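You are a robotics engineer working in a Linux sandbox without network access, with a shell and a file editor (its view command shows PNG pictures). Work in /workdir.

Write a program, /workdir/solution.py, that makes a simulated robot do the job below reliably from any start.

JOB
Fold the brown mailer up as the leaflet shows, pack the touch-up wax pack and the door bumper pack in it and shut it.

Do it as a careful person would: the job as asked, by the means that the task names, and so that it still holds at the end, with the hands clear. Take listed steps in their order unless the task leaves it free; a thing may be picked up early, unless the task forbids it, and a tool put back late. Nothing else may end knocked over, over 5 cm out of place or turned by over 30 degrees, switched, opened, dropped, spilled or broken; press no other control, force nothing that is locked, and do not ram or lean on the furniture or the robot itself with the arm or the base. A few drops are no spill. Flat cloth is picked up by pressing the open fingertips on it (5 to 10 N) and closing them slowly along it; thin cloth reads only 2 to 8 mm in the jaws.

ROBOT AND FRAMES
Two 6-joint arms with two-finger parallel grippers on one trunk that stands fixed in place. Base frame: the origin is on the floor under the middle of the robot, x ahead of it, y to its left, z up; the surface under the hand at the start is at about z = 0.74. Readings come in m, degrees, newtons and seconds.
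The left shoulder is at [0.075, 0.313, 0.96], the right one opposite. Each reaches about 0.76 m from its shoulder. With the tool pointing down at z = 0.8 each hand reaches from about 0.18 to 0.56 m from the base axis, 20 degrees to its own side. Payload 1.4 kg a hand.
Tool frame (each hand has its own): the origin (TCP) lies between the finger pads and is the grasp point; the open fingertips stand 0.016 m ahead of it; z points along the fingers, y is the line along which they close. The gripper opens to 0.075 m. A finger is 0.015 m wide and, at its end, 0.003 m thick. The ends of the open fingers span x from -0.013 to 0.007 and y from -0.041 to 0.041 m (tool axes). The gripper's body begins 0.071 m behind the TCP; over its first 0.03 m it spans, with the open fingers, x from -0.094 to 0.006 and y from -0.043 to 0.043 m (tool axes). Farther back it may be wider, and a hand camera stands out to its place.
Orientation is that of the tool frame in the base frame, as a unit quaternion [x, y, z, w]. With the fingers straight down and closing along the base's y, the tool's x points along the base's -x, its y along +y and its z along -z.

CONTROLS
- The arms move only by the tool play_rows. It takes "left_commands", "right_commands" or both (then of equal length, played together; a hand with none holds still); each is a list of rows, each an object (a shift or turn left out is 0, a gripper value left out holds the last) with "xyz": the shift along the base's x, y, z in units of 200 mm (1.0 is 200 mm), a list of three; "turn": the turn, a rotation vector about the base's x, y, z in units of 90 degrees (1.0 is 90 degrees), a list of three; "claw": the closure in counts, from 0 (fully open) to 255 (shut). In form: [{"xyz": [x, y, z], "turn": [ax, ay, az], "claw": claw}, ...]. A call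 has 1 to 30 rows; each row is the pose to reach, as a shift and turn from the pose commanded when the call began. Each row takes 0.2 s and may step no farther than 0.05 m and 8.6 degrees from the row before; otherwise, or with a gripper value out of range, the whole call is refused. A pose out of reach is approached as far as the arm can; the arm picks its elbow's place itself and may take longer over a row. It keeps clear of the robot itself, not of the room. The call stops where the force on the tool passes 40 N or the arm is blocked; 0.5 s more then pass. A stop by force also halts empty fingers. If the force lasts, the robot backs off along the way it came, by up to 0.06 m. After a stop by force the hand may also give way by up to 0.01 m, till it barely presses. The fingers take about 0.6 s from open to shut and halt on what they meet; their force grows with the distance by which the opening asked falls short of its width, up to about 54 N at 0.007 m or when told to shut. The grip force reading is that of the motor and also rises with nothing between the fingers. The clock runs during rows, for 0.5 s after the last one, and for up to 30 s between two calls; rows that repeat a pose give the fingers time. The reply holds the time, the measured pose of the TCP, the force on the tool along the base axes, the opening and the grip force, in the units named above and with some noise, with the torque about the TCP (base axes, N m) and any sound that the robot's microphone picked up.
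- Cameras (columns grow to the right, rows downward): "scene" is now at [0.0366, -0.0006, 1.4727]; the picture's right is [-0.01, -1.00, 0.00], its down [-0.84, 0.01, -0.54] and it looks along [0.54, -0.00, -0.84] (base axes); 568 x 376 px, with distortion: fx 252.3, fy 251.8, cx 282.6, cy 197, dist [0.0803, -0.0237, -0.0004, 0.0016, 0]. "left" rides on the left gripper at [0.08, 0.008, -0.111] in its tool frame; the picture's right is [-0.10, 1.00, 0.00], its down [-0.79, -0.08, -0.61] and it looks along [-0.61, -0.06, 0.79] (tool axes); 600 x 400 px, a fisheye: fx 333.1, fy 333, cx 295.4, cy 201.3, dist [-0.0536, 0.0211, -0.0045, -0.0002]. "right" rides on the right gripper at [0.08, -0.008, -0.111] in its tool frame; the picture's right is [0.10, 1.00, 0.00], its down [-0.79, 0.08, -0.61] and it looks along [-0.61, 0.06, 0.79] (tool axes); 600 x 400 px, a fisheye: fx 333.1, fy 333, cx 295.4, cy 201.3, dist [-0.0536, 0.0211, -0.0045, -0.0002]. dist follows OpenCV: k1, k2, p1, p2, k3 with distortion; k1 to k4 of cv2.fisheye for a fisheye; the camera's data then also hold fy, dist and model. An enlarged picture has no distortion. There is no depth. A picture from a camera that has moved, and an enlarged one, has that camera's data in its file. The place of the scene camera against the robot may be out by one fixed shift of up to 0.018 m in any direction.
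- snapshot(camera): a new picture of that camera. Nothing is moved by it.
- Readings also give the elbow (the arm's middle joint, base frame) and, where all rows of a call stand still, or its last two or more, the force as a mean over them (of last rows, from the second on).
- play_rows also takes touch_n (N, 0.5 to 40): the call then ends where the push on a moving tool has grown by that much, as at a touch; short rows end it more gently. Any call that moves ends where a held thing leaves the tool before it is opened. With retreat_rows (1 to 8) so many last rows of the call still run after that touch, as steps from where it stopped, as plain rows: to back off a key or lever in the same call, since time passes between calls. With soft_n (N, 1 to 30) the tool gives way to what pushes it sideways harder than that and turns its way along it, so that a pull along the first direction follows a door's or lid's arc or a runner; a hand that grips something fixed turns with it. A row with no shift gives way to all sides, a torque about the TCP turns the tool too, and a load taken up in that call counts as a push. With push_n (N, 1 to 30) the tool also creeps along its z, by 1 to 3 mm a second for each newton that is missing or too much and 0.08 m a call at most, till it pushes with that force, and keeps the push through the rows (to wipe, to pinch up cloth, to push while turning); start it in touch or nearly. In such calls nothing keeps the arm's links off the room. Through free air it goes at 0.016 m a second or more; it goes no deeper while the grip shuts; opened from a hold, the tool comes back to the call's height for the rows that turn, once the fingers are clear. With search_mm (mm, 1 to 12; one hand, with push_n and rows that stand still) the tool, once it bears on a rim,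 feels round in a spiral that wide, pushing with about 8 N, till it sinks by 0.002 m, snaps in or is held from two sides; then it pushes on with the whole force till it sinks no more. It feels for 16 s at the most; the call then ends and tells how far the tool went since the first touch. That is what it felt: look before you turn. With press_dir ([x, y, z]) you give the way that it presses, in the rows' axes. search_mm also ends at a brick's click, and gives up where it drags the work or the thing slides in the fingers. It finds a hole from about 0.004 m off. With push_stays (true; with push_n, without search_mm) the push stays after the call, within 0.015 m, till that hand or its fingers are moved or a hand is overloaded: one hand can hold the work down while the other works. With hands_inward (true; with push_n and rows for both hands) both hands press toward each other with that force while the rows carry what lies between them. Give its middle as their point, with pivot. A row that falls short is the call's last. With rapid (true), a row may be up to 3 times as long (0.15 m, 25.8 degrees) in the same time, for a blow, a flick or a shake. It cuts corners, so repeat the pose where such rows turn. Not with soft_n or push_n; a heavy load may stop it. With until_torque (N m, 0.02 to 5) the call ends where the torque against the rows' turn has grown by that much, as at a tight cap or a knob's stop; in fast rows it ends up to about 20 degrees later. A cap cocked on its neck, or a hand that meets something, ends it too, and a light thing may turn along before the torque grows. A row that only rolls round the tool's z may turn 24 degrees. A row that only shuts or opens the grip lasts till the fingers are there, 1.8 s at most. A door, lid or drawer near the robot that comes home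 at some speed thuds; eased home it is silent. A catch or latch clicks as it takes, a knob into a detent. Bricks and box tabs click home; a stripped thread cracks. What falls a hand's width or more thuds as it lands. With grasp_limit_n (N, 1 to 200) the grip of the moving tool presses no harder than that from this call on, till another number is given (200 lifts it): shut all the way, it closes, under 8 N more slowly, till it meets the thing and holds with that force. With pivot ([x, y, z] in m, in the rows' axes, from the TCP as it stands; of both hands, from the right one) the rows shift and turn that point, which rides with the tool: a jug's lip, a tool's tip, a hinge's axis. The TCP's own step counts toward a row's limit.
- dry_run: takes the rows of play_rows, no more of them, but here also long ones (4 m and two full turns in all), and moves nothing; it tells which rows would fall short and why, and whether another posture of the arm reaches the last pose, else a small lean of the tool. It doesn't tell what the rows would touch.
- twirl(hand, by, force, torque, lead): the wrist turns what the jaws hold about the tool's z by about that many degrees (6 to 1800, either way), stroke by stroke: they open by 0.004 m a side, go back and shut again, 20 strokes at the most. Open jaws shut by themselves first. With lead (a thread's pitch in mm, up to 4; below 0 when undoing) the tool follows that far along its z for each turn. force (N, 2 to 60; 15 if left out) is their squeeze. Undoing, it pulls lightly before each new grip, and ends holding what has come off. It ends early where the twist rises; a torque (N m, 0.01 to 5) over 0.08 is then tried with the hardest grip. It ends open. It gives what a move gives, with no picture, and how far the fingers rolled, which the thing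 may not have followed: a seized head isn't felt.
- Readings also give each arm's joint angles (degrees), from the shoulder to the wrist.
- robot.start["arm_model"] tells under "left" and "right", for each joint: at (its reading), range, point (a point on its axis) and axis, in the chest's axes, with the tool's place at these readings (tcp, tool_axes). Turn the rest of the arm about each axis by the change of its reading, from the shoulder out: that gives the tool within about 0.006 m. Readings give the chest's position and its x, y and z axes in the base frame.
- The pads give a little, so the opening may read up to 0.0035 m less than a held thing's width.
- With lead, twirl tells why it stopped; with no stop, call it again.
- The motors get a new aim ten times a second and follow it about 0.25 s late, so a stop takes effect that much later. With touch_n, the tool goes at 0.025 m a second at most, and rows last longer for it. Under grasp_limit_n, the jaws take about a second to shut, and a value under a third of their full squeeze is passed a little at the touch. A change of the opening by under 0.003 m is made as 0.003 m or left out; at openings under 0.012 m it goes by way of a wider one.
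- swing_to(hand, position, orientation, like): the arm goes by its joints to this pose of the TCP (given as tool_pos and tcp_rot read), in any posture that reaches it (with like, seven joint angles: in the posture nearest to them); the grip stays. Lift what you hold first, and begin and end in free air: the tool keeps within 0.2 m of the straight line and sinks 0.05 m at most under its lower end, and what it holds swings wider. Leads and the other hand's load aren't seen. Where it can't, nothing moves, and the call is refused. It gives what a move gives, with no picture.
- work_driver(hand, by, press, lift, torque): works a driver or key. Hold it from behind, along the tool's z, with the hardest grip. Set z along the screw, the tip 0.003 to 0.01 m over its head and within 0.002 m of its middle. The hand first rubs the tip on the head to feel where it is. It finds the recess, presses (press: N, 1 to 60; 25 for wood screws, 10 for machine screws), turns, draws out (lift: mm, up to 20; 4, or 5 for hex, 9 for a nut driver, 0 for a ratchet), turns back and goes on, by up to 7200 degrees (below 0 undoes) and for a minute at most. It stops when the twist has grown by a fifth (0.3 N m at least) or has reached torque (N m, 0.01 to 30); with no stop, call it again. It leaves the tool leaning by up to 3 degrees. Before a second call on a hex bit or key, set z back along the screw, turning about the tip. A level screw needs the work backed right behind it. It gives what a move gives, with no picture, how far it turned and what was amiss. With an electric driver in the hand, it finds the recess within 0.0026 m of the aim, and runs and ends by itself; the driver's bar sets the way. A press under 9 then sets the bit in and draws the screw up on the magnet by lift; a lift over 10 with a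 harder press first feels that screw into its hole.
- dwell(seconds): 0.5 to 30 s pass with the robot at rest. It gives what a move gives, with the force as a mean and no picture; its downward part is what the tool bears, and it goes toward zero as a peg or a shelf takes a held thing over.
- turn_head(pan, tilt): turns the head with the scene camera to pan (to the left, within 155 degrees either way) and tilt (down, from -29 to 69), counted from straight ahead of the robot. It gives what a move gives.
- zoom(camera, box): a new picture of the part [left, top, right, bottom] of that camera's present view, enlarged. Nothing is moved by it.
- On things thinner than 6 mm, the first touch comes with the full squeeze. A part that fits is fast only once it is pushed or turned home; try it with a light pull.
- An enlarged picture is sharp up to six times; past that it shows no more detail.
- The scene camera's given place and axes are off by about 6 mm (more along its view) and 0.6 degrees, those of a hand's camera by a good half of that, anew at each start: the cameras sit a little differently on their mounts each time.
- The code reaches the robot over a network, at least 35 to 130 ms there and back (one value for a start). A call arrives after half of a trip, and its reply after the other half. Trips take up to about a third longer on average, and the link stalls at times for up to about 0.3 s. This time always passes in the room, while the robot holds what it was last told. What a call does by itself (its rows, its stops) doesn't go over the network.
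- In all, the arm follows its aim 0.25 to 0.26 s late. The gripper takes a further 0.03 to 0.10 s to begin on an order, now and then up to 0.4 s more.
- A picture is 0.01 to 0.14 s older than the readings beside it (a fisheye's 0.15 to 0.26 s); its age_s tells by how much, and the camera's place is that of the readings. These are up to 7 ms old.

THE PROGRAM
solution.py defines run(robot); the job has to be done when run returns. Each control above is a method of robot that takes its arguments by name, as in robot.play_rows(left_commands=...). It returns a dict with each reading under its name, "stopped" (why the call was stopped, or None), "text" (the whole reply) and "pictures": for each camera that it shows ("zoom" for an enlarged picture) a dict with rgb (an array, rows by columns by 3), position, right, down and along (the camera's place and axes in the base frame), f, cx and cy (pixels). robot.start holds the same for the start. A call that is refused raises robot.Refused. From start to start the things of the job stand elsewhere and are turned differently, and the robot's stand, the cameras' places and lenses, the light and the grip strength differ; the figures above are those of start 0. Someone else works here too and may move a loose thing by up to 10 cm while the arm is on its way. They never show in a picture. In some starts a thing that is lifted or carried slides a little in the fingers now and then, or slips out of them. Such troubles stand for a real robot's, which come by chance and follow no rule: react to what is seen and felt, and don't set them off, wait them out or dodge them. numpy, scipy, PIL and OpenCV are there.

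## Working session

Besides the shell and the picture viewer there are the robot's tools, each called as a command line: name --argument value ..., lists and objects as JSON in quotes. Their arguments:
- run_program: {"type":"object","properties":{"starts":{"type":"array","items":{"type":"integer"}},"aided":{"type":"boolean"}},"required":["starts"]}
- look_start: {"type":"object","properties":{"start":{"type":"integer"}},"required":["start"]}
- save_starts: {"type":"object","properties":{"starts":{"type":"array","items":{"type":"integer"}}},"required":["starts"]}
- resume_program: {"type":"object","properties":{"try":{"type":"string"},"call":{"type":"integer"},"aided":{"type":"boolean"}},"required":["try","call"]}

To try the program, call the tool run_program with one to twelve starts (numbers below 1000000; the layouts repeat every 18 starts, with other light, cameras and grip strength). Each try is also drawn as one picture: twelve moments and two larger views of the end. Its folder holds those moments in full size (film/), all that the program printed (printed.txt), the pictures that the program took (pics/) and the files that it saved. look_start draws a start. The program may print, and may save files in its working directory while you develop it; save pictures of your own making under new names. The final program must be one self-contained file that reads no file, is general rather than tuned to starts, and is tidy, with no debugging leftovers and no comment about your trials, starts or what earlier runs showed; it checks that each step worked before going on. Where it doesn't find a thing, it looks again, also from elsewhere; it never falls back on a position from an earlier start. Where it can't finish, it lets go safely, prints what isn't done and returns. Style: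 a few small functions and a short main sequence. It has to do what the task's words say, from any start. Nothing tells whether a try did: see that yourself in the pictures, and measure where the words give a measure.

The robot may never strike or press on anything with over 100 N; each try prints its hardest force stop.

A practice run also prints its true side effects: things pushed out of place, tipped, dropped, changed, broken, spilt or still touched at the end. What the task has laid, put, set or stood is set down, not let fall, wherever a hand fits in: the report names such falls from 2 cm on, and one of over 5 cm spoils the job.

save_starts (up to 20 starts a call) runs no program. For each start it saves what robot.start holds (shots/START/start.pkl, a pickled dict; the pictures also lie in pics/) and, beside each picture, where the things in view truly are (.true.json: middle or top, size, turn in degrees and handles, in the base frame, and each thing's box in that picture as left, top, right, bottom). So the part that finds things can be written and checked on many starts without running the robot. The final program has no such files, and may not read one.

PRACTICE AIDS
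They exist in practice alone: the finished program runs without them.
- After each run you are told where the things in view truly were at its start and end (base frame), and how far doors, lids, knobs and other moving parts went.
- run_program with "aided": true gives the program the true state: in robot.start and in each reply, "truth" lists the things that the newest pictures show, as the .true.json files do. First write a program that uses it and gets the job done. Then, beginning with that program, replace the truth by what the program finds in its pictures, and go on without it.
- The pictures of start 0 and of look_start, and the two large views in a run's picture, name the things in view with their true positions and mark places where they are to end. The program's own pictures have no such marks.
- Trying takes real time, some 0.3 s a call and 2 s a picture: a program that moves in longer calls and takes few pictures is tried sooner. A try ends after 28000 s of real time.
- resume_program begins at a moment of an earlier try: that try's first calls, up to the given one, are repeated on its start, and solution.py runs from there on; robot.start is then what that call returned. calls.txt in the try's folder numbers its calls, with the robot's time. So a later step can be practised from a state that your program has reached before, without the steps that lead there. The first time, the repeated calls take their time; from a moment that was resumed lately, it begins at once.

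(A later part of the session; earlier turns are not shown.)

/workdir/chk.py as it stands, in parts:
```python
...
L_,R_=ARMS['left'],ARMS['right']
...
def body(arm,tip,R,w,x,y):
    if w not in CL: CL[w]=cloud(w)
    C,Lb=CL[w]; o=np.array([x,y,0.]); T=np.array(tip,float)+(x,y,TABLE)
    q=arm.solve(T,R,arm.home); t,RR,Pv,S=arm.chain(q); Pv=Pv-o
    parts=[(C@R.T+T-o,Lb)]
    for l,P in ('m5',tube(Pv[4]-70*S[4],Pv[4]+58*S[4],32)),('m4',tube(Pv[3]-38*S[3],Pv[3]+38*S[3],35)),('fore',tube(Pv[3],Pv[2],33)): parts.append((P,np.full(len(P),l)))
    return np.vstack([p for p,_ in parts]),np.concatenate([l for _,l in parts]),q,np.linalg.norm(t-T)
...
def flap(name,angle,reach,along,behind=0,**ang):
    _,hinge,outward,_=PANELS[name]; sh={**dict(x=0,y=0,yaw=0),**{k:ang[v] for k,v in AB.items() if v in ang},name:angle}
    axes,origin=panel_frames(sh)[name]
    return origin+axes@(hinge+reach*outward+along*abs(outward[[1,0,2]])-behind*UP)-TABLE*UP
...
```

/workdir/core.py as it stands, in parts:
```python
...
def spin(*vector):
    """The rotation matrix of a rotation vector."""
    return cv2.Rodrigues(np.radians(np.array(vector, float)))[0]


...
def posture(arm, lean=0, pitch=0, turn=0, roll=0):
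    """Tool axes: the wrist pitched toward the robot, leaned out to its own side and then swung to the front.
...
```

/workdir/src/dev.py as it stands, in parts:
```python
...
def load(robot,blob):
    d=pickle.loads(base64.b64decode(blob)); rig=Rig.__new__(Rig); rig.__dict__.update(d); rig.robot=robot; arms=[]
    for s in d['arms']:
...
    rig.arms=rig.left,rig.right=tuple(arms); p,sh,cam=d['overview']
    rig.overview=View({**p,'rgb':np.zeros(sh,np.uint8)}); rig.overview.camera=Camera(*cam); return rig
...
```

```bash
cd /workdir; cat src/d_calib.py src/e_steps.py src/f_fold.py
```

```text
# ---------------------------------------------------------------- finding the mailer, and the hands against it

TABLE_CORNER, TABLE_CELL = np.array([60.0, -560.0]), 2.0
FINGER = np.array([(6.5, 23.5, -52), (6.5, 12, -25), (6.5, 5.7, -8), (6.5, 3.8, 6), (6, 2.3, 15), (6, -0.25, 15),
                   (-5.3, -0.25, 15), (-12.4, -0.25, 8), (-26, -0.25, -11), (-38, -0.25, -31)])


def scene_view(rig, points, margin=25):
    """An enlarged picture around the points, with the scene camera's known error taken out."""
    pixels = rig.overview.project(np.array(points, float))
    middle, size = (pixels.max(0) + pixels.min(0)) / 2, np.ptp(pixels, axis=0) + margin
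    whole = np.array(rig.overview.colours.shape[1::-1])
    size = whole * min(1, max(size / whole))
    corner = np.clip(middle - size / 2, 0, whole - size)
    view = View(rig.call("zoom", camera="scene", box=[*map(int, corner), *map(int, corner + size)])["pictures"]["zoom"])
    view.camera = rig.overview.camera
    return view


def top_view(view, height=0):
    """The picture laid out on a level over the table: rows along x, columns along y."""
    cells = np.moveaxis(np.mgrid[:380, :560], 0, -1) * TABLE_CELL + TABLE_CORNER
    pixels = view.project(np.dstack([cells, np.full(cells.shape[:2], TABLE + height)]))
    return view.sample(pixels), view.shows(pixels)


def band_pass(image):
    return cv2.GaussianBlur(image, (0, 0), 1.2) - cv2.GaussianBlur(image, (0, 0), 5)


def blank_guesses(view):
    """Shapes at which a drawing of the blank, darker than the table and creased, matches the picture."""
    colours, shown = top_view(view)
    warmth = cv2.blur(colours[..., 0] - colours[..., 2], (3, 3))
    brown = cv2.erode(np.uint8(shown & (warmth > 0.55 * np.median(warmth[shown]))), np.ones((9, 9)))
    image = cv2.copyMakeBorder(np.tanh(band_pass(colours.mean(-1)) / 0.02) * brown, *[160] * 4, cv2.BORDER_CONSTANT)
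    guesses = []
    for yaw in range(-180, 180, 3):
        drawing = np.zeros((321, 321), np.float32)
        for panel in PANELS.values():
            corners = np.int32(16 * (160 + panel.outline @ spin(0, 0, yaw)[1::-1, :2].T / TABLE_CELL))
            cv2.fillPoly(drawing, [corners], -1, shift=4)
            cv2.polylines(drawing, [corners], True, -2, shift=4)
        _, score, _, cell = cv2.minMaxLoc(cv2.matchTemplate(image, band_pass(drawing), cv2.TM_CCORR))
        guesses.append((score, *TABLE_CORNER + TABLE_CELL * np.array(cell[::-1]), yaw))
    return [dict(x=x, y=y, yaw=yaw) for _, x, y, yaw in sorted(guesses, reverse=True)]


def shape_model(view, shape, names):
    def model(values):
        return placed_marks({**shape, **dict(zip(names, values))}, view.camera.origin), view.camera
    return model, np.array([shape.get(name, 0) for name in names], float)


def fit_pose(view, shape, spread=(6, 6, 2)):
    """The shape with its place on the table fitted to the picture, and the share of its marks that show."""
    names = "x", "y", "yaw"
    model, values = shape_model(view, shape, names)
    fit = refine(view, model, search(view, model, values, np.array(spread), 50), spread)
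    return {**shape, **dict(zip(names, fit.values))}, fit.support.mean()


def finger_marks():
    """The outline of the open fingers as the hand's camera sees it, in tool axes from the fingertips."""
    rows = []
    for sign in 1, -1:
        outline = (FINGER + (0, OPEN / 2, -TIP)) * (1, sign, 1)
        for a, b in zip(outline, outline[1:]):
            rows += [(a + part * (b - a), (b - a) / 7, sign * unit(np.cross(a - (80, 0, -127), b - a)), EDGE)
                     for part in (0.2, 0.5, 0.8)]
    return Marks(*map(np.array, zip(*rows)))


def find_mount(arm, views):
    """Where a hand's camera truly sits, in tool axes from the fingertips, by the fingers in its pictures."""
    mean = View({**views[-1].picture, "rgb": np.mean([view.picture["rgb"] for view in views], 0)})
    told = Camera((mean.camera.origin - arm.read_tip) @ arm.read_axes, arm.read_axes.T @ mean.camera.axes)
    marks, spread = finger_marks(), np.repeat([3.5, 0.35], 3)

    def model(change):
        return marks, shifted(told, change, told.origin)
    rough = search(mean, model, np.zeros(6), spread, 40, finger_evidence)
    return model(refine(mean, model, rough, spread, finger_evidence, (3, 2, 2, 1.5)).values)[1]


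def sighting(rig, arm, joints, view, mount, wide):
    """What a hand's picture tells: its pose error, how sure that is, and how the unknowns would explain it."""
    tip, axes, pivots, shafts = arm.chain(joints + arm.bend(joints))
    camera = Camera(tip + axes @ mount.origin, axes @ mount.axes)
    marks = placed_marks(rig.shape, camera.origin)

    def model(change):
        return marks, shifted(camera, change, tip)
    change = np.zeros(6)
    for spread, reach in [((9, 3.2), 80), ((3, 1.2), 30)] if wide else []:
        change = search(view, model, change, np.repeat(spread, 3), reach)
    fit = refine(view, model, change, np.repeat([8, 4], 3), tolerances=(4, 3, 2, 2))
    sureness = np.linalg.inv(2 * np.linalg.inv(fit.information) + np.diag(np.repeat([0.4, 0.08], 3) ** 2))
    slopes, first = np.zeros((6, 21)), 3 + 9 * rig.arms.index(arm)
    slopes[:2, :2] = -np.eye(2)
    slopes[:, 2] = [*np.radians([tip[1] - rig.shape["y"], rig.shape["x"] - tip[0]]), 0, 0, 0, -1]
    slopes[:, first:first + 6] = np.hstack([np.radians(np.cross(shafts, tip - pivots)), shafts]).T
    slopes[3:, first + 6:first + 9] = axes
    return fit.values, sureness, slopes


def fit_hands(rig, shots, mounts):
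    """Fits the mailer's place, the joints' offsets and the cameras' tilts to the pictures; the share that agree."""
    prior = np.diag(1 / np.array([12, 12, 1] + 2 * [1, 2.5, 2.5, 2.5, 2, 2, 0.3, 0.3, 0.3]) ** 2)
    total = np.zeros(21)
    for wide in True, False, False:
        errors, sureness, slopes = map(np.array, zip(*(sighting(rig, *shot, mounts[shot[0]], wide) for shot in shots)))
        trust = np.ones(len(shots))
        for scale in 400, 200, 100, 50, 30, 30, 30:
            weighted = np.einsum("n,nij,nik->njk", trust, slopes, sureness)
            step = np.linalg.solve(prior + (weighted @ slopes).sum(0), np.einsum("njk,nk", weighted, errors) - prior @ total)
            misses = errors - slopes @ step
            trust = 1 / (1 + (np.einsum("ni,nij,nj->n", misses, sureness, misses) / scale) ** 2)
        total += step
        rig.shape.update({name: rig.shape[name] + change for name, change in zip(("x", "y", "yaw"), step)})
        for arm, change in zip(rig.arms, step[3:].reshape(2, 9)):
            arm.offsets = arm.offsets + change[:6]
            mounts[arm] = shifted(mounts[arm], np.r_[0, 0, 0, change[6:]], np.zeros(3))
    return trust


def park(rig, *arms):
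    rig.move({arm: [Goal(np.array([270, arm.sign * 420, 950.0]), DOWN)] for arm in arms or rig.arms})


def take_shots(rig, arm):
    """Pictures of the blank from the postures in which the hand will work."""
    shots = []
    for x, y, height, lean, pitch, turn in ((380, 150, 110, 10, 0, 0), (430, 170, 80, 45, 0, 0), (340, 200, 90, 40, 0, 20),
                                            (340, 90, 80, 20, 0, 30), (330, 20, 100, 0, 10, 30), (410, 0, 80, 25, 0, 0),
                                            (440, 80, 120, 45, 15, 10), (370, 110, 75, 0, 20, -10),
                                            (400, 130, 90, 0, 40, -90), (310, 50, 80, -15, 25, -90)):
        tip = np.array([x, arm.sign * y, TABLE + height])
        rig.move({arm: [Goal(tip, posture(arm, lean, pitch, turn), jaws=OPEN)]})
        shots.append((arm, arm.joints, View(rig.call("snapshot", camera=arm.side)["pictures"][arm.side])))
    return shots, find_mount(arm, [view for _, _, view in shots])


def find_blank(rig):
    rig.overview = View(rig.call("snapshot", camera="scene")["pictures"]["scene"])
    guesses = blank_guesses(scene_view(rig, [(x, y, TABLE) for x in (150, 740) for y in (-330, 330)], 0))
    view = scene_view(rig, placed_marks(guesses[0], rig.overview.camera.origin).points)
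    rig.shape, support = fit_pose(view, guesses[0])
    return view, support


def calibrate(rig):
    park(rig)
    rig.call("turn_head", pan=0, tilt=62)
    view, support = find_blank(rig)
    shots, mounts = [], {}
    for arm in rig.arms:
        more, mounts[arm] = take_shots(rig, arm)
        shots += more
        park(rig, arm)
    trust = fit_hands(rig, shots, mounts)
    marks, pivot = placed_marks(rig.shape, view.camera.origin), np.array([rig.shape["x"], rig.shape["y"], TABLE])

    def model(change):
        return marks, shifted(view.camera, change, pivot)
    spread = np.repeat([15, 0.8], 3)
    fit = refine(view, model, search(view, model, np.zeros(6), spread, 60), spread)
    rig.overview.camera = model(fit.values)[1]
    for arm in rig.arms:
        arm.goal, arm.mount = Goal(*arm.true_pose(arm.aim)), mounts[arm]
    return support, trust, fit, shots, mounts


# ---------------------------------------------------------------- moving and holding the mailer

def on_table(shape, point):
    return spin(0, 0, shape["yaw"]) @ point + (shape["x"], shape["y"], TABLE)


def sliding_spots(rig, target):
    """A spot on the card for each hand: far apart, and in easy reach before and after the slide."""
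    def strain(arm, spot):
        places = [on_table(shape, spot) for shape in (rig.shape, target)]
        return max(max(0, 280 - x, np.hypot(x - 75, arm.sign * y - 305) - 500, -arm.sign * y) for x, y, _ in places)
    spots = [(0, 195), (0, 125), (30, 125)] + [(-88, 118), (88, 118), (185, 108)] * (rig.shape.get("back wall", 0) < 10)
    pairs = [(np.array([*a, CARD]), np.array([b[0], -b[1], CARD])) for a in spots for b in spots]
    best = max(pairs, key=lambda pair: np.linalg.norm(pair[0] - pair[1]) - 5 * sum(map(strain, rig.arms, pair)))
    return dict(zip(rig.arms, best))


def slide(rig, **target):
    """Presses a fingertip on either side of the mailer and slides it to the target x, y and yaw."""
    start, target = rig.shape, {**rig.shape, **target}
    stages = [{name: start[name] + part * (target[name] - start[name]) for name in ("x", "y", "yaw")}
              for part in np.linspace(0, 1, 7)]
    routes = {}
    for arm, spot in sliding_spots(rig, target).items():
        tips, axes = [on_table(stage, spot) for stage in stages], posture(arm, 15, 0, -10)
        pulls = 4 * unit(np.gradient(tips, axis=0)) + (0, 0, -8)
        routes[arm] = [Goal(tips[0] + (0, 0, rise), axes, jaws=0) for rise in (70, 10)]
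        routes[arm] += [Goal(tip, axes, pull) for tip, pull in zip(tips[:1] + tips, [np.array([0, 0, -8]), *pulls])]
    rig.move({arm: route[:1] for arm, route in routes.items()})
    rig.move({arm: route[1:] for arm, route in routes.items()}, 7)
    rig.shape = target
    let_go(rig, *rig.arms)
    park(rig)


def let_go(rig, *arms):
    """Eases the fingertips' push off where they stand, and lifts them."""
    rig.move({arm: [Goal(arm.true_pose()[0] + (0, 0, rise), arm.goal.axes, np.array([0, 0, push]))
                    for rise, push in ((0, -5), (0, 0), (40, 0))] for arm in arms}, 12)


def hold(rig, arm, spot, axes, force=(0, 0, -20)):
    """Presses the card to the table with a fingertip."""
    rig.move({arm: [rig.goal((*spot, 110), axes)]})
    rig.move({arm: [rig.goal((*spot, 12), axes), *(rig.goal((*spot, CARD), axes, push) for push in (0 * UP, -8 * UP, force))]}, 10)


def on_flap(rig, name, angle, reach, along, behind=0):
    """In the mailer's frame: the point so far from a flap's crease, along it and behind it, with the flap at an angle."""
    _, hinge, outward, _ = PANELS[name]
    axes, origin = panel_frames({**rig.shape, name: angle, "x": 0, "y": 0, "yaw": 0})[name]
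    return origin + axes @ (hinge + reach * outward + along * abs(outward[[1, 0, 2]]) - behind * UP) - TABLE * UP


def pad_goal(rig, point, axes, toward, force=(0, 0, 0), jaws=40):
    """A goal that puts one finger's end at a point, with the other finger toward the given side of it."""
    return rig.goal(point + axes[:, 1] * np.sign(axes[:, 1] @ toward) * jaws / 2, axes, force, jaws)


def pry(rig, arm, name, width, along, axes, force):
    """Lifts a flat flap's edge by the friction of a finger's pad till it stays ajar, then gets the pad under it."""
    inward, edge = -PANELS[name].outward, on_flap(rig, name, 0, width, along, CARD / 2)

    def pad(point, push=(0, 0, 0)):
        return pad_goal(rig, point, axes, inward, push)

    def missed():
        return (arm.true_pose()[0] - arm.goal.tip) @ spin(0, 0, rig.shape["yaw"])

    def landing(push):
        return [pad(edge - 9 * inward + 10 * UP), pad(edge - 9 * inward, -2.5 * UP), pad(edge, push * inward - 2.5 * UP)]

    def lifted(angle):
        radial, rising = cos(angle) * inward - sin(angle) * UP, sin(angle) * inward + cos(angle) * UP
        return pad(edge + width * (inward - radial) + give * radial, force * (radial + min(0.5, angle / 30) * rising))
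    rig.move({arm: [pad(edge - 12 * inward + 70 * UP)]})
    rig.move({arm: [pad(edge - 12 * inward + 12 * UP), pad(edge - 12 * inward - 4 * UP, -4 * UP)]}, 6)
    edge[2] += missed()[2] - 4
    log('pry', name, 'table', edge[2], missed())
    rig.move({arm: landing(force)}, 6)
    start, give = rig.place_of(arm), missed() @ inward
    log('  miss', missed())
    for arc in (3, 10, 20), (28,), (36,), (44,), (52,):
        rig.move({arm: [*map(lifted, arc)]}, 4)
        log('  ', arc[-1], rig.place_of(arm) - start)
        if rig.place_of(arm)[2] - start[2] > 0.4 * width + 2:
            break
    rig.call("dwell", seconds=4); show(rig, arm, 'pry')
    rig.move({arm: [pad(edge - 10 * inward + 20 * UP), *landing(2)]}, 6)
    show(rig, arm, 'bite')


def push_goal(rig, name, angle, reach, along, behind, axes, force, jaws=0):
    """A goal that pushes a flap shut: with the closed fingers, or with the pad of the trailing one if they are open."""
    point, beyond = (on_flap(rig, name, angle, reach, along, depth) for depth in (behind, behind - 1))
    return pad_goal(rig, point, axes, -PANELS[name].outward, force * (beyond - point), jaws)


def overbend(rig, arm, route):
    """Follows a route that folds a flap well past square, waits for the crease to take a set, and eases back."""
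    rig.move({arm: route}, 8); show(rig, arm, 'bent')
    rig.call("dwell", seconds=8); peek(rig, 'bent', (0, 0, 50), 220)
    rig.move({arm: [goal._replace(force=0 * UP) for goal in route[-2:-6:-1]]}, 10)


def draw_back(rig, arm, distance=80):
    """Draws the fingers back along their length."""
    rig.move({arm: [arm.goal._replace(tip=arm.goal.tip - distance * arm.goal.axes[:, 2], force=0 * UP)]}, 15)


def enter(rig, arm, goal, distance=80):
    """Brings the fingers to a goal along their length."""
    rig.move({arm: [goal._replace(tip=goal.tip - distance * goal.axes[:, 2], force=0 * UP)]})
    rig.move({arm: [goal]}, 12)


def hold_side_flap(rig, arm, u):
    hold(rig, arm, (u, arm.sign * 138), posture(arm, 39, -4), -18 * UP)


# ---------------------------------------------------------------- folding the box

def lift_lid(rig):
    """Takes the flat lid by its right wing and lifts it till the back wall stays ajar."""
    left, right, wing = *rig.arms, "right lid wing"

    def grip(angle, jaws=0, force=0):
        rig.shape["back wall"] = angle
        axes = spin(0, -angle, 0) @ posture(right, 38, 15 - 0.55 * angle)
        return rig.goal(on_flap(rig, wing, 52, 24, 172), axes, force * np.array([-sin(angle), 0, cos(angle)]), jaws)
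    hold(rig, left, (175, 55), posture(left, 10, 15), (0, -2, -17))
    pry(rig, right, wing, 53.4, 190, posture(right, 10, 20), 7)
    arc = [push_goal(rig, wing, angle, reach, along, CARD / 2, posture(right, lean, 18), 2.5, 40)
           for angle, reach, along, lean in ((5, 45, 190, 10), (20, 45, 190, 10), (35, 42, 188, 14), (50, 36, 182, 24))]
    rig.move({right: [*arc, grip(0, 12), *[grip(0)] * 4]}, 6, grasp_limit_n=15); show(rig, right, 'pinch'); peek(rig, 'pinch', (90, -60, 50), 170)
    let_go(rig, left)
    hold(rig, left, (-35, 62), posture(left, 38, roll=90), -13 * UP)
    rig.move({right: [grip(angle, 0, 2) for angle in range(12, 97, 12)]}, 8)
    rig.call("dwell", seconds=5); show(rig, right, 'lifted'); peek(rig, 'lifted', (90, -60, 50), 170)
    rig.move({right: [grip(80), grip(65), grip(58), grip(58, 30)]}, 8, grasp_limit_n=200)
    draw_back(rig, right)
    let_go(rig, left)


def bend_back_wall(rig):
    """Gets behind the lid and pushes the back wall over."""
    left, right, ajar = *rig.arms, rig.shape["back wall"]

    def behind(angle, gap, lean, v=-52, force=1.5):
        return push_goal(rig, "back wall", angle, 102, v, gap, posture(right, lean, 4), force)
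    hold_side_flap(rig, left, -15)
    beside = behind(ajar, 55, 55, -175, 0)
    rig.move({right: [beside._replace(tip=beside.tip + (0, -20, 60)), beside]})
    rig.move({right: [behind(ajar, 55, 55, force=0)]}, 15); show(rig, right, 'under'); peek(rig, 'under', (90, -60, 50), 170)
    route = [behind(*stage) for stage in ((52, 28, 55), (70, 15, 55), (90, 7, 52), (110, 4, 45), (125, 3, 40), (135, 3, 35), (143, 3, 30))
             if stage[0] > ajar]
    overbend(rig, right, route)
    rig.move({right: [behind(70, 20, 55, force=0)]}, 10)
    draw_back(rig, right)
    let_go(rig, left)


def bend_front_wall(rig):
    left, right = rig.arms
    if rig.shape.get("front wall", 0) < 30:
        hold(rig, left, (-28, 60), posture(left, 40, 7), (-2, 0, -19))
        pry(rig, right, "front wall", 62.4, -38, posture(right, -10, 25, -90), 6); peek(rig, 'pried', (-30, 0, 30), 200)
        let_go(rig, left)
    hold_side_flap(rig, left, 10)
    overbend(rig, right, [push_goal(rig, "front wall", angle, 52, -38, CARD / 2, posture(right, -10 - angle / 10, 25, -90), 2, 40)
                          for angle in (5, 20, 35, 55, 75, 95, 115, 132, 146)])
    draw_back(rig, right)
    let_go(rig, left)


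def fold_ears(rig, arm):
    """Folds the ears on an arm's side in, while the other arm holds the side flap across from them."""
    hold_side_flap(rig, rig.other(arm), -8)
    for end, along, axes in ("back", 90, posture(arm, 54, 0, 27, 130)), ("front", -90, posture(arm, 45, roll=90)):
        ear = f"{arm.side} {end} ear"
        if rig.shape.get(ear, 0) < 76:
            route = [push_goal(rig, ear, angle, 39, along, 5, axes, np.clip(angle / 50, 0, 1.2))
                     for angle in np.r_[np.linspace(rig.shape.get(ear, 0) - 22, 68, 4), 90, 112, 132, 148]]
            enter(rig, arm, route[0], 60)
            overbend(rig, arm, route)
            draw_back(rig, arm)
    let_go(rig, rig.other(arm))
```

```bash
cd /workdir; cat src/dev.py xc.py x.py chk.py fake.py mk.sh l.sh tools.py; ls runs
```

```text
# ================================================================ DEV
import pickle, base64, traceback, time
SHORT={'front wall':'F','back wall':'B','left front ear':'lfe','right front ear':'rfe','left back ear':'lbe','right back ear':'rbe','left outer wall':'lo','left wall top':'lt','left inner wall':'li','right outer wall':'ro','right wall top':'rt','right inner wall':'ri','lid':'L','left lid wing':'lw','right lid wing':'rw','tuck flap':'T'}
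LOG=open('log.txt','w'); REC=[]; PICS=[]
def fmt(x,n=0):
    if isinstance(x,(np.ndarray,list,tuple)): return ' '.join(fmt(v,n) for v in x)
    if isinstance(x,(float,np.floating)): return '%.*f'%(n,x)
    return str(x)
def log(*a,n=1): print(*[fmt(x,n) for x in a],file=LOG,flush=True)
_call=Rig.call
def call(rig,name,**k):
    r=_call(rig,name,**k); rig.n=getattr(rig,'n',0)+1
    extra=[l for l in r['text'].split('\n') if l.strip() and not l.startswith(('left_','right_','time','chest','head','taken')) and 'joints allow' not in l and 'its own' not in l]
    if r['stopped'] or extra: log(rig.n,name,r['stopped'],str(extra)[-260:])
    if r.get('truth') and r.get('pictures'): rig.truth={t['name']:t for t in r['truth']}
    if name in('play_rows','dwell'):
        rig.last={k:v for k,v in r.items() if k not in('text','truth','pictures')}
        REC.append(dict(n=rig.n,r=rig.last,arms={a.side:dict(q=a.joints,aim=a.aim,drift=a.drift,fr=a.friction,cmd=tuple(a.command)[:2],goal=tuple(a.goal)) for a in rig.arms if a.side+'_commands' in k}))
    return r
Rig.call=call
def true_shape(rig):
    T=getattr(rig,'truth',{}); m=T.get('brown mailer'); s={k:T['brown mailer '+k]['now'] for k in SHORT if 'brown mailer '+k in T}
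    if m: s.update(x=m['centre'][0]*1e3,y=m['centre'][1]*1e3,yaw=(m['yaw']+270)%360-180,tilt=m['tilt'],z=m['centre'][2]*1e3)
    def slope(*names):
        for n in names:
            t=T.get('brown mailer '+n)
            if t and m:
                a=np.array(t['axis'])*(1 if n.startswith('left') else -1)*(-1 if 'front' in n else 1); u=spin(0,0,s['yaw'])@(-1 if 'front' in n else 1,0,0)
                return float(np.degrees(np.arctan2(a[2],a@u)))
    for k,names in ('back wall',('left back ear','right back ear')),('front wall',('left front ear','right front ear')):
        if k not in s and slope(*names) is not None: s[k]=slope(*names)
    w=slope('left lid wing','right lid wing')
    if 'lid' not in s and w is not None and 'back wall' in s: s['lid']=(w-s['back wall']+90)%360-90
    return s
def tlog(rig,tag=''):
    s=true_shape(rig)
    log(rig.n,tag,'TRUE',[s.get(k,'?') for k in('x','y','yaw')],'tilt %s z %s'%(s['tilt'],s['z']) if s.get('tilt') or s.get('z',0)>742.5 else '',' '.join('%s=%.0f'%(v,s[k]) for k,v in SHORT.items() if abs(s.get(k,0))>=1),n=0)
def peek(rig,tag='',at=(0,0,30),half=130):
    c=rig.goal(np.array(at,float),DOWN).tip
    v=scene_view(rig,[c+(0,half,0),c-(0,half,0)],0); tlog(rig,tag); PICS.append((rig.n,tag,dict(rig.shape),true_shape(rig),tuple(v.camera))); return v
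def show(rig,arm,tag=''):
    Y=spin(0,0,rig.shape['yaw']); t,R=arm.true_pose()
    log(rig.n,tag,arm.side[0],'tip',fmt(rig.place_of(arm),1),'err',fmt((t-arm.goal.tip)@Y,1),'rot',fmt(turn_between(arm.goal.axes,R)@Y,1),'F',fmt(np.array(rig.last[arm.side+'_force'])@Y),'w',fmt(arm.width,1))
def follow(rig):
    """take the mailer's pose from the truth, as a change since calibration"""
    s=true_shape(rig); a,b=rig.anchor; d=b['yaw']-a['yaw']; p=spin(0,0,d)@[s['x']-a['x'],s['y']-a['y'],0]
    rig.shape.update(x=b['x']+p[0],y=b['y']+p[1],yaw=s['yaw']+d)
def save(rig,name):
    d={k:v for k,v in rig.__dict__.items() if k!='robot'}
    o=rig.overview; d['overview']=({k:v for k,v in o.picture.items() if k!='rgb'},o.colours.shape,tuple(o.camera))
    d['arms']=[{**a.__dict__,'mount':tuple(a.mount),'goal':tuple(a.goal),'command':tuple(a.command)} for a in rig.arms]; del d['left'],d['right']
    pickle.dump(d,open('ck_%s.pkl'%name,'wb')); log('CHECKPOINT',name,'call',rig.n)
def load(robot,blob):
    d=pickle.loads(base64.b64decode(blob)); rig=Rig.__new__(Rig); rig.__dict__.update(d); rig.robot=robot; arms=[]
    for s in d['arms']:
        a=Arm.__new__(Arm); a.__dict__.update(s); a.goal=Goal(*s['goal']); a.command=Goal(*s['command']); a.mount=Camera(*s.get('mount',(0,0))); arms.append(a)
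    rig.arms=rig.left,rig.right=tuple(arms); p,sh,cam=d['overview']
    rig.overview=View({**p,'rgb':np.zeros(sh,np.uint8)}); rig.overview.camera=Camera(*cam); return rig
def run(robot):
    rig=load(robot,CHECKPOINT) if CHECKPOINT else Rig(robot)
    try: experiment(rig)
    except Exception: log(traceback.format_exc()[-700:])
    pickle.dump((REC,PICS),open('rec.pkl','wb'))
def start(rig):
    t=time.process_time(); support,trust,fit,shots,mounts=calibrate(rig)
    log('support',support,'trust',np.sort(trust)[:6],'scene',fit.values,fit.support.mean(),'cpu',time.process_time()-t,n=2)
    peek(rig,'cal',(60,0,0),300); log('shape',list(rig.shape.values())); rig.anchor=(true_shape(rig),dict(rig.shape))
    pickle.dump([(a.side,q,v.picture) for a,q,v in shots],open('shots.pkl','wb')); save(rig,'cal')
def go(rig,arm,tag,*goals,pace=6,at=None,half=110):
    rig.move({arm:list(goals)},pace); show(rig,arm,tag)
    if at is not None: peek(rig,tag,at,half)
def hpeek(rig,arm,tag='',box=(150,130,450,330)):
    rig.call('zoom',camera=arm.side,box=list(box)); tlog(rig,tag)
def tsurvey(rig,tag):
    """truth-based survey; keeps the picture and the truth for offline work"""
    park(rig); T={}
    for at in (70,0,130),(-30,110,30),(-30,-110,30):
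        c=rig.goal(np.array(at,float),DOWN).tip; scene_view(rig,[c+(0,110,0),c-(0,110,0)],0); T.update(rig.truth)
    v=scene_view(rig,[on_table(rig.shape,p) for p in ((-125,235,0),(-125,-235,0),(100,0,235))]); rig.truth={**T,**rig.truth}
    before=dict(rig.shape); s=true_shape(rig); follow(rig); rig.shape.update({k:s[k] for k in SHORT if k in s}); tlog(rig,tag)
    pickle.dump(dict(tag=tag,picture=v.picture,camera=tuple(v.camera),before=before,shape=dict(rig.shape),truth=rig.truth),open('sv_%03d_%s.pkl'%(rig.n,tag),'wb')); save(rig,tag)
def step(rig,tag,f,*a,**k):
    f(rig,*a,**k); tsurvey(rig,tag)
def experiment(rig):
    L,R=rig.arms; rig.shape['back wall']=79; F='front wall'; U=np.array([1.,0,0])
    hold(rig,L,(-28,30),posture(L,45,11),(-4,0,-19))
    def miss(): return (R.true_pose()[0]-R.goal.tip)@spin(0,0,rig.shape['yaw'])
    for lean,pitch,N,D in (-9,18,8,4),(-9,18,10,4),(-9,18,12,4):
        ax=posture(R,lean,pitch,-90); edge=on_flap(rig,F,0,62.4,-26,CARD/2); log('---',lean,pitch,N,D)
        def pad(p,f=(0,0,0)): return pad_goal(rig,p,ax,U,np.array(f,float))
        def st(tag,*g,pace=6,pic=True):
            rig.move({R:list(g)},pace); show(rig,R,tag)
            if pic: rig.call('zoom',camera='right',box=[270,190,390,270]); tlog(rig)
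        rig.move({R:[pad(edge-12*U+40*UP)]})
        st('feel',pad(edge-12*U+12*UP),pad(edge-12*U-2*UP,-3*UP),pic=False)
        edge[2]+=miss()[2]-2
        st('load',pad(edge-6*U+8*UP),pad(edge-6*U,-2*UP),pad(edge+4*U,3*U-2*UP),pad(edge+4*U,N*U-D*UP))
        edge=edge+4*U+miss()*(1,0,0)
        for a in 8,16,24,32:
            rad,ris=cos(a)*U-sin(a)*UP,sin(a)*U+cos(a)*UP
            st('a%d'%a,pad(edge+62.4*(U-rad),N*rad+2*ris),pace=3)
            if miss()[0]>20: break
        else: return
        rig.move({R:[pad(edge+50*UP)]})
"""design aid: clearance of the gripper to the panels"""
from core import *
import pickle
ZS=[16,8,-8,-11,-31,-43,-49,-52,-57]; XS=[-5,-12,-25,-28,-45,-60,-80,-92,-92]; TS=[2.3,3.5,6,7,15,20,23,24,24]
def cloud(w):
    P=[];L=[]
    for z in np.r_[np.arange(16,-10,-2.),np.arange(-10,-72,-4.)]:
        x0=np.interp(-z,-np.array(ZS),XS); t=np.interp(-z,-np.array(ZS),TS)
        for s in (1,-1):
            for x in np.linspace(x0,6.5,int((6.5-x0)/3)+2):
                for y in np.linspace(0,t,int(t/3)+2):
                    if y in(0,t) or x in(x0,6.5) or z==16: P.append((x,s*(w/2+y),z)); L.append(('tip' if z>6 else 'fin')+('' if w<5 else '+-'[s<0]))
    def box(x0,x1,y0,y1,z0,z1,l):
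        for x in np.linspace(x0,x1,int((x1-x0)/5)+2):
            for y in np.linspace(y0,y1,int((y1-y0)/5)+2):
                for z in np.linspace(z0,z1,int((z1-z0)/5)+2):
                    if x in(x0,x1) or y in(y0,y1) or z in(z0,z1): P.append((x,y,z)); L.append(l)
    box(-94,6,-43,43,-88,-71,'rail'); box(-74,-14,-30,30,-150,-88,'wrist'); box(-14,95,-16,16,-125,-101,'cam')
    return np.array(P)-(0,0,16),np.array(L)
CL={}
def slab(P,outline):
    a=outline; b=np.roll(a,-1,0); d=P[:,None,:2]-a; e=b-a; f=np.clip((d*e).sum(-1)/(e*e).sum(-1),0,1)
    dist=np.linalg.norm(d-f[...,None]*e,axis=-1).min(1); c=e[:,0]*d[...,1]-e[:,1]*d[...,0]
    dist[(c>=0).all(1)|(c<=0).all(1)]=0
    return np.hypot(dist,np.maximum(abs(P[:,2])-1.4,0))
ck=pickle.load(open('runs/011_start15/ck_cal.pkl','rb')); ARMS={}
for st in ck['arms']:
    A=Arm.__new__(Arm); A.__dict__.update(st); A.offsets=np.zeros(6); ARMS[A.side]=A
L_,R_=ARMS['left'],ARMS['right']
AB={'front wall':'F','back wall':'B','left front ear':'lfe','right front ear':'rfe','left back ear':'lbe','right back ear':'rbe','left outer wall':'lo','left wall top':'lt','left inner wall':'li','right outer wall':'ro','right wall top':'rt','right inner wall':'ri','lid':'L','left lid wing':'lw','right lid wing':'rw','tuck flap':'T','floor':'floor'}
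def tube(a,b,r):
    d=unit(b-a); e=unit(np.cross(d,(.3,.5,.8))); f=np.cross(d,e); n=int(np.linalg.norm(b-a)/8)+2
    ring=np.array([cos(t)*e+sin(t)*f for t in range(0,360,15)])
    return np.vstack([p+r*ring for p in np.linspace(a,b,n)]+[p+r*k*ring for p in (a,b) for k in (.3,.65)])
def body(arm,tip,R,w,x,y):
    if w not in CL: CL[w]=cloud(w)
    C,Lb=CL[w]; o=np.array([x,y,0.]); T=np.array(tip,float)+(x,y,TABLE)
    q=arm.solve(T,R,arm.home); t,RR,Pv,S=arm.chain(q); Pv=Pv-o
    parts=[(C@R.T+T-o,Lb)]
    for l,P in ('m5',tube(Pv[4]-70*S[4],Pv[4]+58*S[4],32)),('m4',tube(Pv[3]-38*S[3],Pv[3]+38*S[3],35)),('fore',tube(Pv[3],Pv[2],33)): parts.append((P,np.full(len(P),l)))
    return np.vstack([p for p,_ in parts]),np.concatenate([l for _,l in parts]),q,np.linalg.norm(t-T)
def check(tag,arm,tip,R,w=0,x=385,y=0,near=8,other=None,f=(0,0,0),**ang):
    shape=dict(x=0,y=0,yaw=0,**{k:ang[v] for k,v in AB.items() if v in ang})
    P,Lb,q,miss=body(arm,tip,R,w,x,y); out=[]
    for n,(ax,o) in panel_frames(shape).items():
        d=slab((P-o)@ax,PANELS[n].outline)
        s=' '.join('%s%.0f'%(l,d[Lb==l].min()) for l in sorted(set(Lb[d<near])))
        if s: out.append(AB[n]+':'+s)
    if other:
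        from scipy.spatial import cKDTree
        Q,Lq,_,_=body(*other,x,y); d,k=cKDTree(Q).query(P); i=d.argmin(); out.append('OTHER %s-%s %.0f'%(Lb[i],Lq[k[i]],d[i]))
    arm.aim=q; arm.drift=np.zeros(6); g=Goal(np.array(tip,float)+(x,y,TABLE),R,np.array(f,float)); c=arm.lead(g); cam=c.tip+c.axes@(95,0,-131)
    if cam[0]<200 and 760<cam[2]<890: out.append('STAND cam x%.0f z%.0f'%(cam[0],cam[2]))
    if np.linalg.norm(c.tip-g.tip)>100: out.append('LEAD %.0f %.0f'%(np.linalg.norm(c.tip-g.tip),np.linalg.norm(turn_between(R,c.axes))))
    big=~np.char.startswith(Lb,'tip')&~np.char.startswith(Lb,'fin'); low=P[big,2].min()-TABLE
    m=np.minimum(q-arm.limits[:,0],arm.limits[:,1]-q); m[2]=q[2]-40
    print('%-10s'%tag,np.round(tip).astype(int),'| '+', '.join(out),'| low %.0f j%d %.0f'%(low,m.argmin()+1,m.min()),'MISS %.0f'%miss if miss>.5 else '')
def flap(name,angle,reach,along,behind=0,**ang):
    _,hinge,outward,_=PANELS[name]; sh={**dict(x=0,y=0,yaw=0),**{k:ang[v] for k,v in AB.items() if v in ang},name:angle}
    axes,origin=panel_frames(sh)[name]
    return origin+axes@(hinge+reach*outward+along*abs(outward[[1,0,2]])-behind*UP)-TABLE*UP
def clear(arm,tip,R,w=0,x=385,y=0,skip=(),**ang):
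    """smallest clearance (and to what), penetration proxy of skipped panels"""
    shape=dict(x=0,y=0,yaw=0,**{k:ang[v] for k,v in AB.items() if v in ang})
    P,Lb,q,miss=body(arm,tip,R,w,x,y); P=P[::2]; Lb=Lb[::2]; best=(99,'')
    for n,(ax,o) in panel_frames(shape).items():
        if AB[n] in skip: continue
        loc=(P-o)@ax; k=abs(loc[:,2])<best[0]+2
        if k.any():
            d=slab(loc[k],PANELS[n].outline)
            if d.min()<best[0]: best=(d.min(),AB[n]+':'+Lb[k][d.argmin()])
    m=np.minimum(q-arm.limits[:,0],arm.limits[:,1]-q); m[2]=q[2]-40
    if m.min()<best[0]: best=(m.min(),'j%d'%(m.argmin()+1))
    if miss>.5: best=(-99,'miss')
    return best
"""runs the steps on a kinematic stand-in and reports joint, stand and lead margins"""
import core, pickle, traceback, sys
from core import *
for n in 'show','log','peek','hpeek': setattr(core,n,lambda *a,**k:None)
ck=pickle.load(open('runs/034_start11/ck_cal.pkl','rb'))
class Fake(Rig):
    def __init__(s,**shape):
        s.arms=[]
        for st in ck['arms']:
            A=Arm.__new__(Arm); A.__dict__.update(st); A.goal=Goal(*st['goal']); A.command=Goal(*st['command']); A.offsets=np.zeros(6); s.arms.append(A)
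        s.arms=s.left,s.right=tuple(s.arms); s.shape=shape; s.seen={}
    def call(s,name,**k): return dict(stopped=None,text='')
    def move(s,routes,pace=30,**o):
        paths=in_step({a:[a.goal,*r] for a,r in routes.items()},pace,min(5.5,pace/2))
        where='/'.join('%s:%d'%(f.name,f.lineno) for f in traceback.extract_stack()[:-1] if 'core' in f.filename)
        for a,p in paths.items():
            for g in p:
                c=a.lead(g); q=a.aim+a.torques(a.aim,g.force)[1]/STIFFNESS; a.joints=a.aim; a.width=g.jaws or 0
                m=np.minimum(q-a.limits[:,0],a.limits[:,1]-q); m[2]=a.aim[2]-35; cam=c.tip+c.axes@(95,0,-131)
                bad={'j%d'%(m.argmin()+1):m.min()-6,'miss':1-np.linalg.norm(a.true_pose()[0]-g.tip),'lead':125-np.linalg.norm(c.tip-g.tip)}
                if 770<cam[2]<880: bad['stand']=cam[0]-175
                for k,v in bad.items():
                    if v<0: key=(where,a.side[0],k); s.seen[key]=min(s.seen.get(key,0),v)
        return dict(stopped=None,text='')
def test(f,*args,xs=(375,),yaws=(0,),**shape):
    for x in xs:
      for yaw in yaws:
        r=Fake(**{**dict(x=x,y=0,yaw=yaw),**{k.replace('_',' '):v for k,v in shape.items()}}); park(r)
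        f(r,*[getattr(r,a) if a in('left','right') else a for a in args]); park(r)
        print(f.__name__,args,x,yaw,'; '.join('%s %s %s %.0f'%(*k,v) for k,v in r.seen.items()) or 'ok')
#!/bin/bash
# ./mk.sh [checkpoint file]
cd /workdir; cat src/[a-h]_*.py > core.py
{ cat core.py src/dev.py xc.py x.py; if [ -n "$1" ]; then echo "CHECKPOINT='$(base64 -w0 $1)'"; else echo "CHECKPOINT=None"; fi; } > solution.py
python3 -m py_compile solution.py
#!/bin/bash
cd /workdir; r=$(ls -d runs/* | sort -t/ -k2 -n | tail -1); cat $r/log.txt
import json, cv2, numpy as np, glob
def load(path):
    c=json.load(open(path.replace('.png','.json')))
    for k in ('position','right','down','along','dist'):
        if k in c: c[k]=np.array(c[k],float)
    c['rgb']=cv2.imread(path)[:,:,::-1].copy()
    return c
def proj(c,P):
    P=np.asarray(P,float); q=(P-c['position'])@np.array([c['right'],c['down'],c['along']]).T
    x,y=q[...,0]/q[...,2],q[...,1]/q[...,2]
    if c.get('model')=='fisheye':
        r=np.hypot(q[...,0],q[...,1])+1e-12; t=np.arctan2(r,q[...,2]); k=c['dist']
        d=t*(1+k[0]*t**2+k[1]*t**4+k[2]*t**6+k[3]*t**8); x,y=q[...,0]/r*d,q[...,1]/r*d
    elif 'dist' in c:
        k=c['dist']; r=x*x+y*y; g=1+k[0]*r+k[1]*r*r+k[4]*r**3
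        x,y=x*g+2*k[2]*x*y+k[3]*(r+2*x*x),y*g+k[2]*(r+2*y*y)+2*k[3]*x*y
    return np.stack([c['f']*x+c['cx'],c.get('fy',c['f'])*y+c['cy']],-1)
def sheet(files,out,cols=3,w=568):
    ims=[]
    for f in files:
        i=cv2.imread(f) if isinstance(f,str) else f
        i=cv2.resize(i,(w,int(w*2/3)),interpolation=cv2.INTER_AREA if w<i.shape[1] else cv2.INTER_CUBIC)
        if isinstance(f,str): cv2.putText(i,f.split('/')[-1][:-4],(4,16),0,0.5,(0,255,255),1)
        ims.append(i)
    while len(ims)%cols: ims.append(ims[0]*0)
    cv2.imwrite(out,np.vstack([np.hstack(ims[k:k+cols]) for k in range(0,len(ims),cols)]))
if __name__=='__main__':
    import sys
    run=sorted(glob.glob('runs/*'),key=lambda s:int(s.split('/')[1].split('_')[0]))[-1] if sys.argv[1]=='last' else glob.glob('runs/%s*'%sys.argv[1])[0]
    fs=[f for f in sorted(glob.glob(run+'/pics/*.png')) if not f.split('/')[-1].startswith('000')]
    cols=int(sys.argv[2]) if len(sys.argv)>2 else 3
    w=int(sys.argv[3]) if len(sys.argv)>3 else 480
    if len(sys.argv)>4: fs=eval('fs[%s]'%sys.argv[4])
    import os; os.path.exists('tmp/a.png') and os.remove('tmp/a.png')
    print(run,len(fs)); fs and sheet(fs,'tmp/a.png',cols,w)
002_start0
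003_start0
004_start0
005_start4
006_start4
007_start0
008_start4
009_start4
010_start11
010_start15
011_start11
011_start15
012_start11
013_start11
014_start11
015_start11
016_start11
017_start11
018_start11
019_start11
020_start11
021_start11
022_start11
023_start11
024_start11
025_start11
026_start11
027_start11
028_start11
029_start11
030_start11
031_start11
032_start11
033_start11
034_start11
035_start11
036_start11
037_start11
038_start11
039_start11
```

View /workdir/start0/pics/000_scene.png

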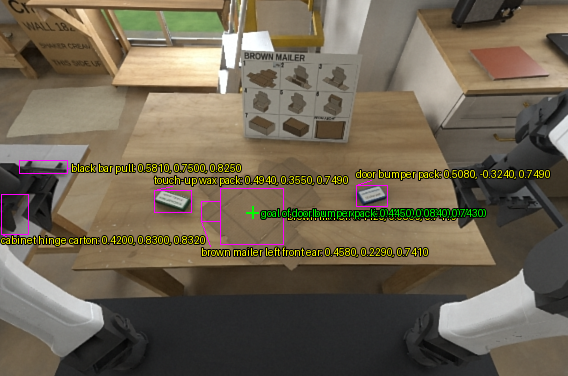

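```bash
cd /workdir; cat runs/039_start11/log.txt; ls runs/036_start11 runs/036_start11/film; python3 - <<'E'
import pickle,cv2,glob
for f in sorted(glob.glob('runs/036_start11/sv_*.pkl')):
    d=pickle.load(open(f,'rb')); print(f,d['picture']['rgb'].shape)
cv2.imwrite('tmp/a.png',d['picture']['rgb'][:,:,::-1])
E
```

```text
--- -9 18 8 4
136 feel r tip -115.4 -29.6 7.3 err -4.2 -3.6 6.2 rot -0.6 0.6 -0.1 F -0 -0 15 w 39.9
137 load r tip -93.8 -32.0 8.5 err 1.4 -6.0 1.2 rot -1.0 -0.1 -0.2 F -12 -5 6 w 40.7
138  TRUE 399 11 2  B=77 lfe=1 lbe=-1
139 a8 r tip -91.5 -32.4 13.0 err 1.7 -6.4 -3.0 rot -1.1 -0.3 -0.3 F -9 -1 -4 w 40.7
140  TRUE 400 11 3  F=2 B=77 lfe=1 lbe=-1
141 a16 r tip -47.5 -21.4 40.9 err 43.9 4.6 16.4 rot 2.1 -8.7 -2.3 F -1 -2 -2 w 40.1
142  TRUE 401 12 3  B=77 lfe=1 lbe=-1 rbe=-1
--- -9 18 10 4
145 feel r tip -115.5 -30.2 7.4 err -4.2 -4.2 6.3 rot -0.8 0.5 -0.3 F -1 -2 13 w 40.1
146 load r tip -91.5 -32.8 8.7 err 3.8 -6.8 1.3 rot -1.4 -0.6 -0.5 F -12 -4 9 w 40.7
147  TRUE 401 12 3  B=77 lfe=1 lbe=-1
148 a8 r tip -85.1 -34.8 13.3 err 5.8 -8.8 -2.8 rot -1.7 -1.0 -0.7 F -8 -2 -4 w 40.7
149  TRUE 404 14 5  F=2 B=77 lfe=1 lbe=-1
150 a16 r tip -82.3 -36.2 19.7 err 6.7 -10.2 -4.9 rot -1.6 -1.1 -0.9 F -8 -1 -4 w 40.7
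151  TRUE 406 15 6  F=8 B=77 lfe=1 lbe=-1
152 a24 r tip -31.0 -21.8 52.4 err 55.1 4.2 19.6 rot 1.5 -11.1 -3.0 F 1 2 -0 w 40.1
153  TRUE 406 15 6  B=77 lfe=1 lbe=-1 rbe=-1 rw=32
--- -9 18 12 4
156 feel r tip -115.0 -30.6 7.4 err -3.8 -4.6 6.3 rot -0.6 0.5 -0.3 F -2 -3 14 w 39.9
157 load r tip -81.8 -35.2 9.9 err 13.4 -9.2 2.5 rot -1.8 -2.5 -1.0 F -11 -4 8 w 40.7
158  TRUE 408 16 7  B=77 lfe=1 lbe=-1
159 a8 r tip -6.5 -13.9 48.7 err 74.7 12.1 32.6 rot 3.4 -15.5 -3.7 F -0 1 -3 w 40.1
160  TRUE 413 19 10  B=76 lfe=1 lbe=-1 rbe=-1 rw=32
runs/036_start11:
calls.txt
ck_back.pkl
ck_front.pkl
ck_lid.pkl
ck_s3.pkl
ck_s4.pkl
film
film.png
log.txt
pics
printed.txt
rec.pkl
solution.py
sv_076_s3.pkl
sv_105_lid.pkl
sv_123_back.pkl
sv_132_s4.pkl
sv_155_front.pkl

runs/036_start11/film:
00_0s.png
01_19s.png
02_36s.png
03_65s.png
04_88s.png
05_108s.png
06_130s.png
07_158s.png
08_193s.png
09_239s.png
10_289s.png
11_334s.png
runs/036_start11/sv_076_s3.pkl (377, 568, 3)
runs/036_start11/sv_105_lid.pkl (377, 568, 3)
runs/036_start11/sv_123_back.pkl (377, 568, 3)
runs/036_start11/sv_132_s4.pkl (377, 568, 3)
runs/036_start11/sv_155_front.pkl (377, 568, 3)
```

View /workdir/tmp/a.png

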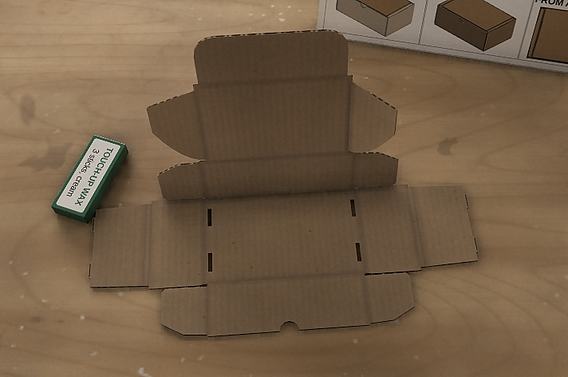

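```bash
cd /workdir
cat > tmp/c1.py <<'E'
import sys; sys.path.insert(0,'.')
from chk import *
print(L_.limits)
B=77
for lean in 45,60,75:
  for th in 0,30,55:
    T=spin(0,-th,0); h=np.array([-56.6,0,1.4]); p=T@(flap('left lid wing',0,28,180,B=B)-h)+h
    R=T@spin(0,90-B,0)@posture(L_,lean,roll=90)
    if th==0: check('l%d t%d'%(lean,th),L_,p,R,60,B=B,rw=32)
    else:
        P,Lb,q,miss=body(L_,p,R,0,385,0); print(lean,th,p.round(),q.round(),miss)
for ax in posture(R_,40,roll=90),posture(R_,40,0),posture(R_,45,10,roll=90),posture(R_,35,10,roll=90):
    check('hold',R_,(-88,-35,3),ax,0,B=B,f=(0,0,-15))
E
python3 tmp/c1.py
```

```text
[[-148.  173.]
 [ -88.  118.]
 [   2.  175.]
 [ -88.   88.]
 [   2.  178.]
 [-118.  118.]]
l45 t0     [ 84 110 122] |  | low 133 j4 23 
45 30 [  5. 110. 176.] [ 18.   1. 124.  23.  52. -68.] 0.00019915540149092857
45 55 [-74. 110. 186.] [ 33. -33. 159.  -2.  70. -65.] 0.00010176639567199784
l60 t0     [ 84 110 122] |  | low 95 j5 27 
60 30 [  5. 110. 176.] [ 10.   4. 129.  15.  34. -72.] 8.532202467766292e-05
60 55 [-74. 110. 186.] [ 18. -28. 163. -13.  44. -71.] 0.0026279958863248635
l75 t0     [ 84 110 122] |  | low 58 j5 13 
75 30 [  5. 110. 176.] [  5.  10. 131.   6.  17. -75.] 0.0008173423131081149
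75 55 [-74. 110. 186.] [  7. -14. 164. -28.  21. -74.] 0.01292323928447724
hold       [-88 -35   3] | F:fin4 tip0 | low 32 j5 57 
hold       [-88 -35   3] | F:fin5 tip0, STAND cam x192 z825 | low 42 j5 53 
hold       [-88 -35   3] | F:fin2 tip0 | low 15 j4 54 
hold       [-88 -35   3] | F:fin4 tip0 | low 41 j4 69 
```

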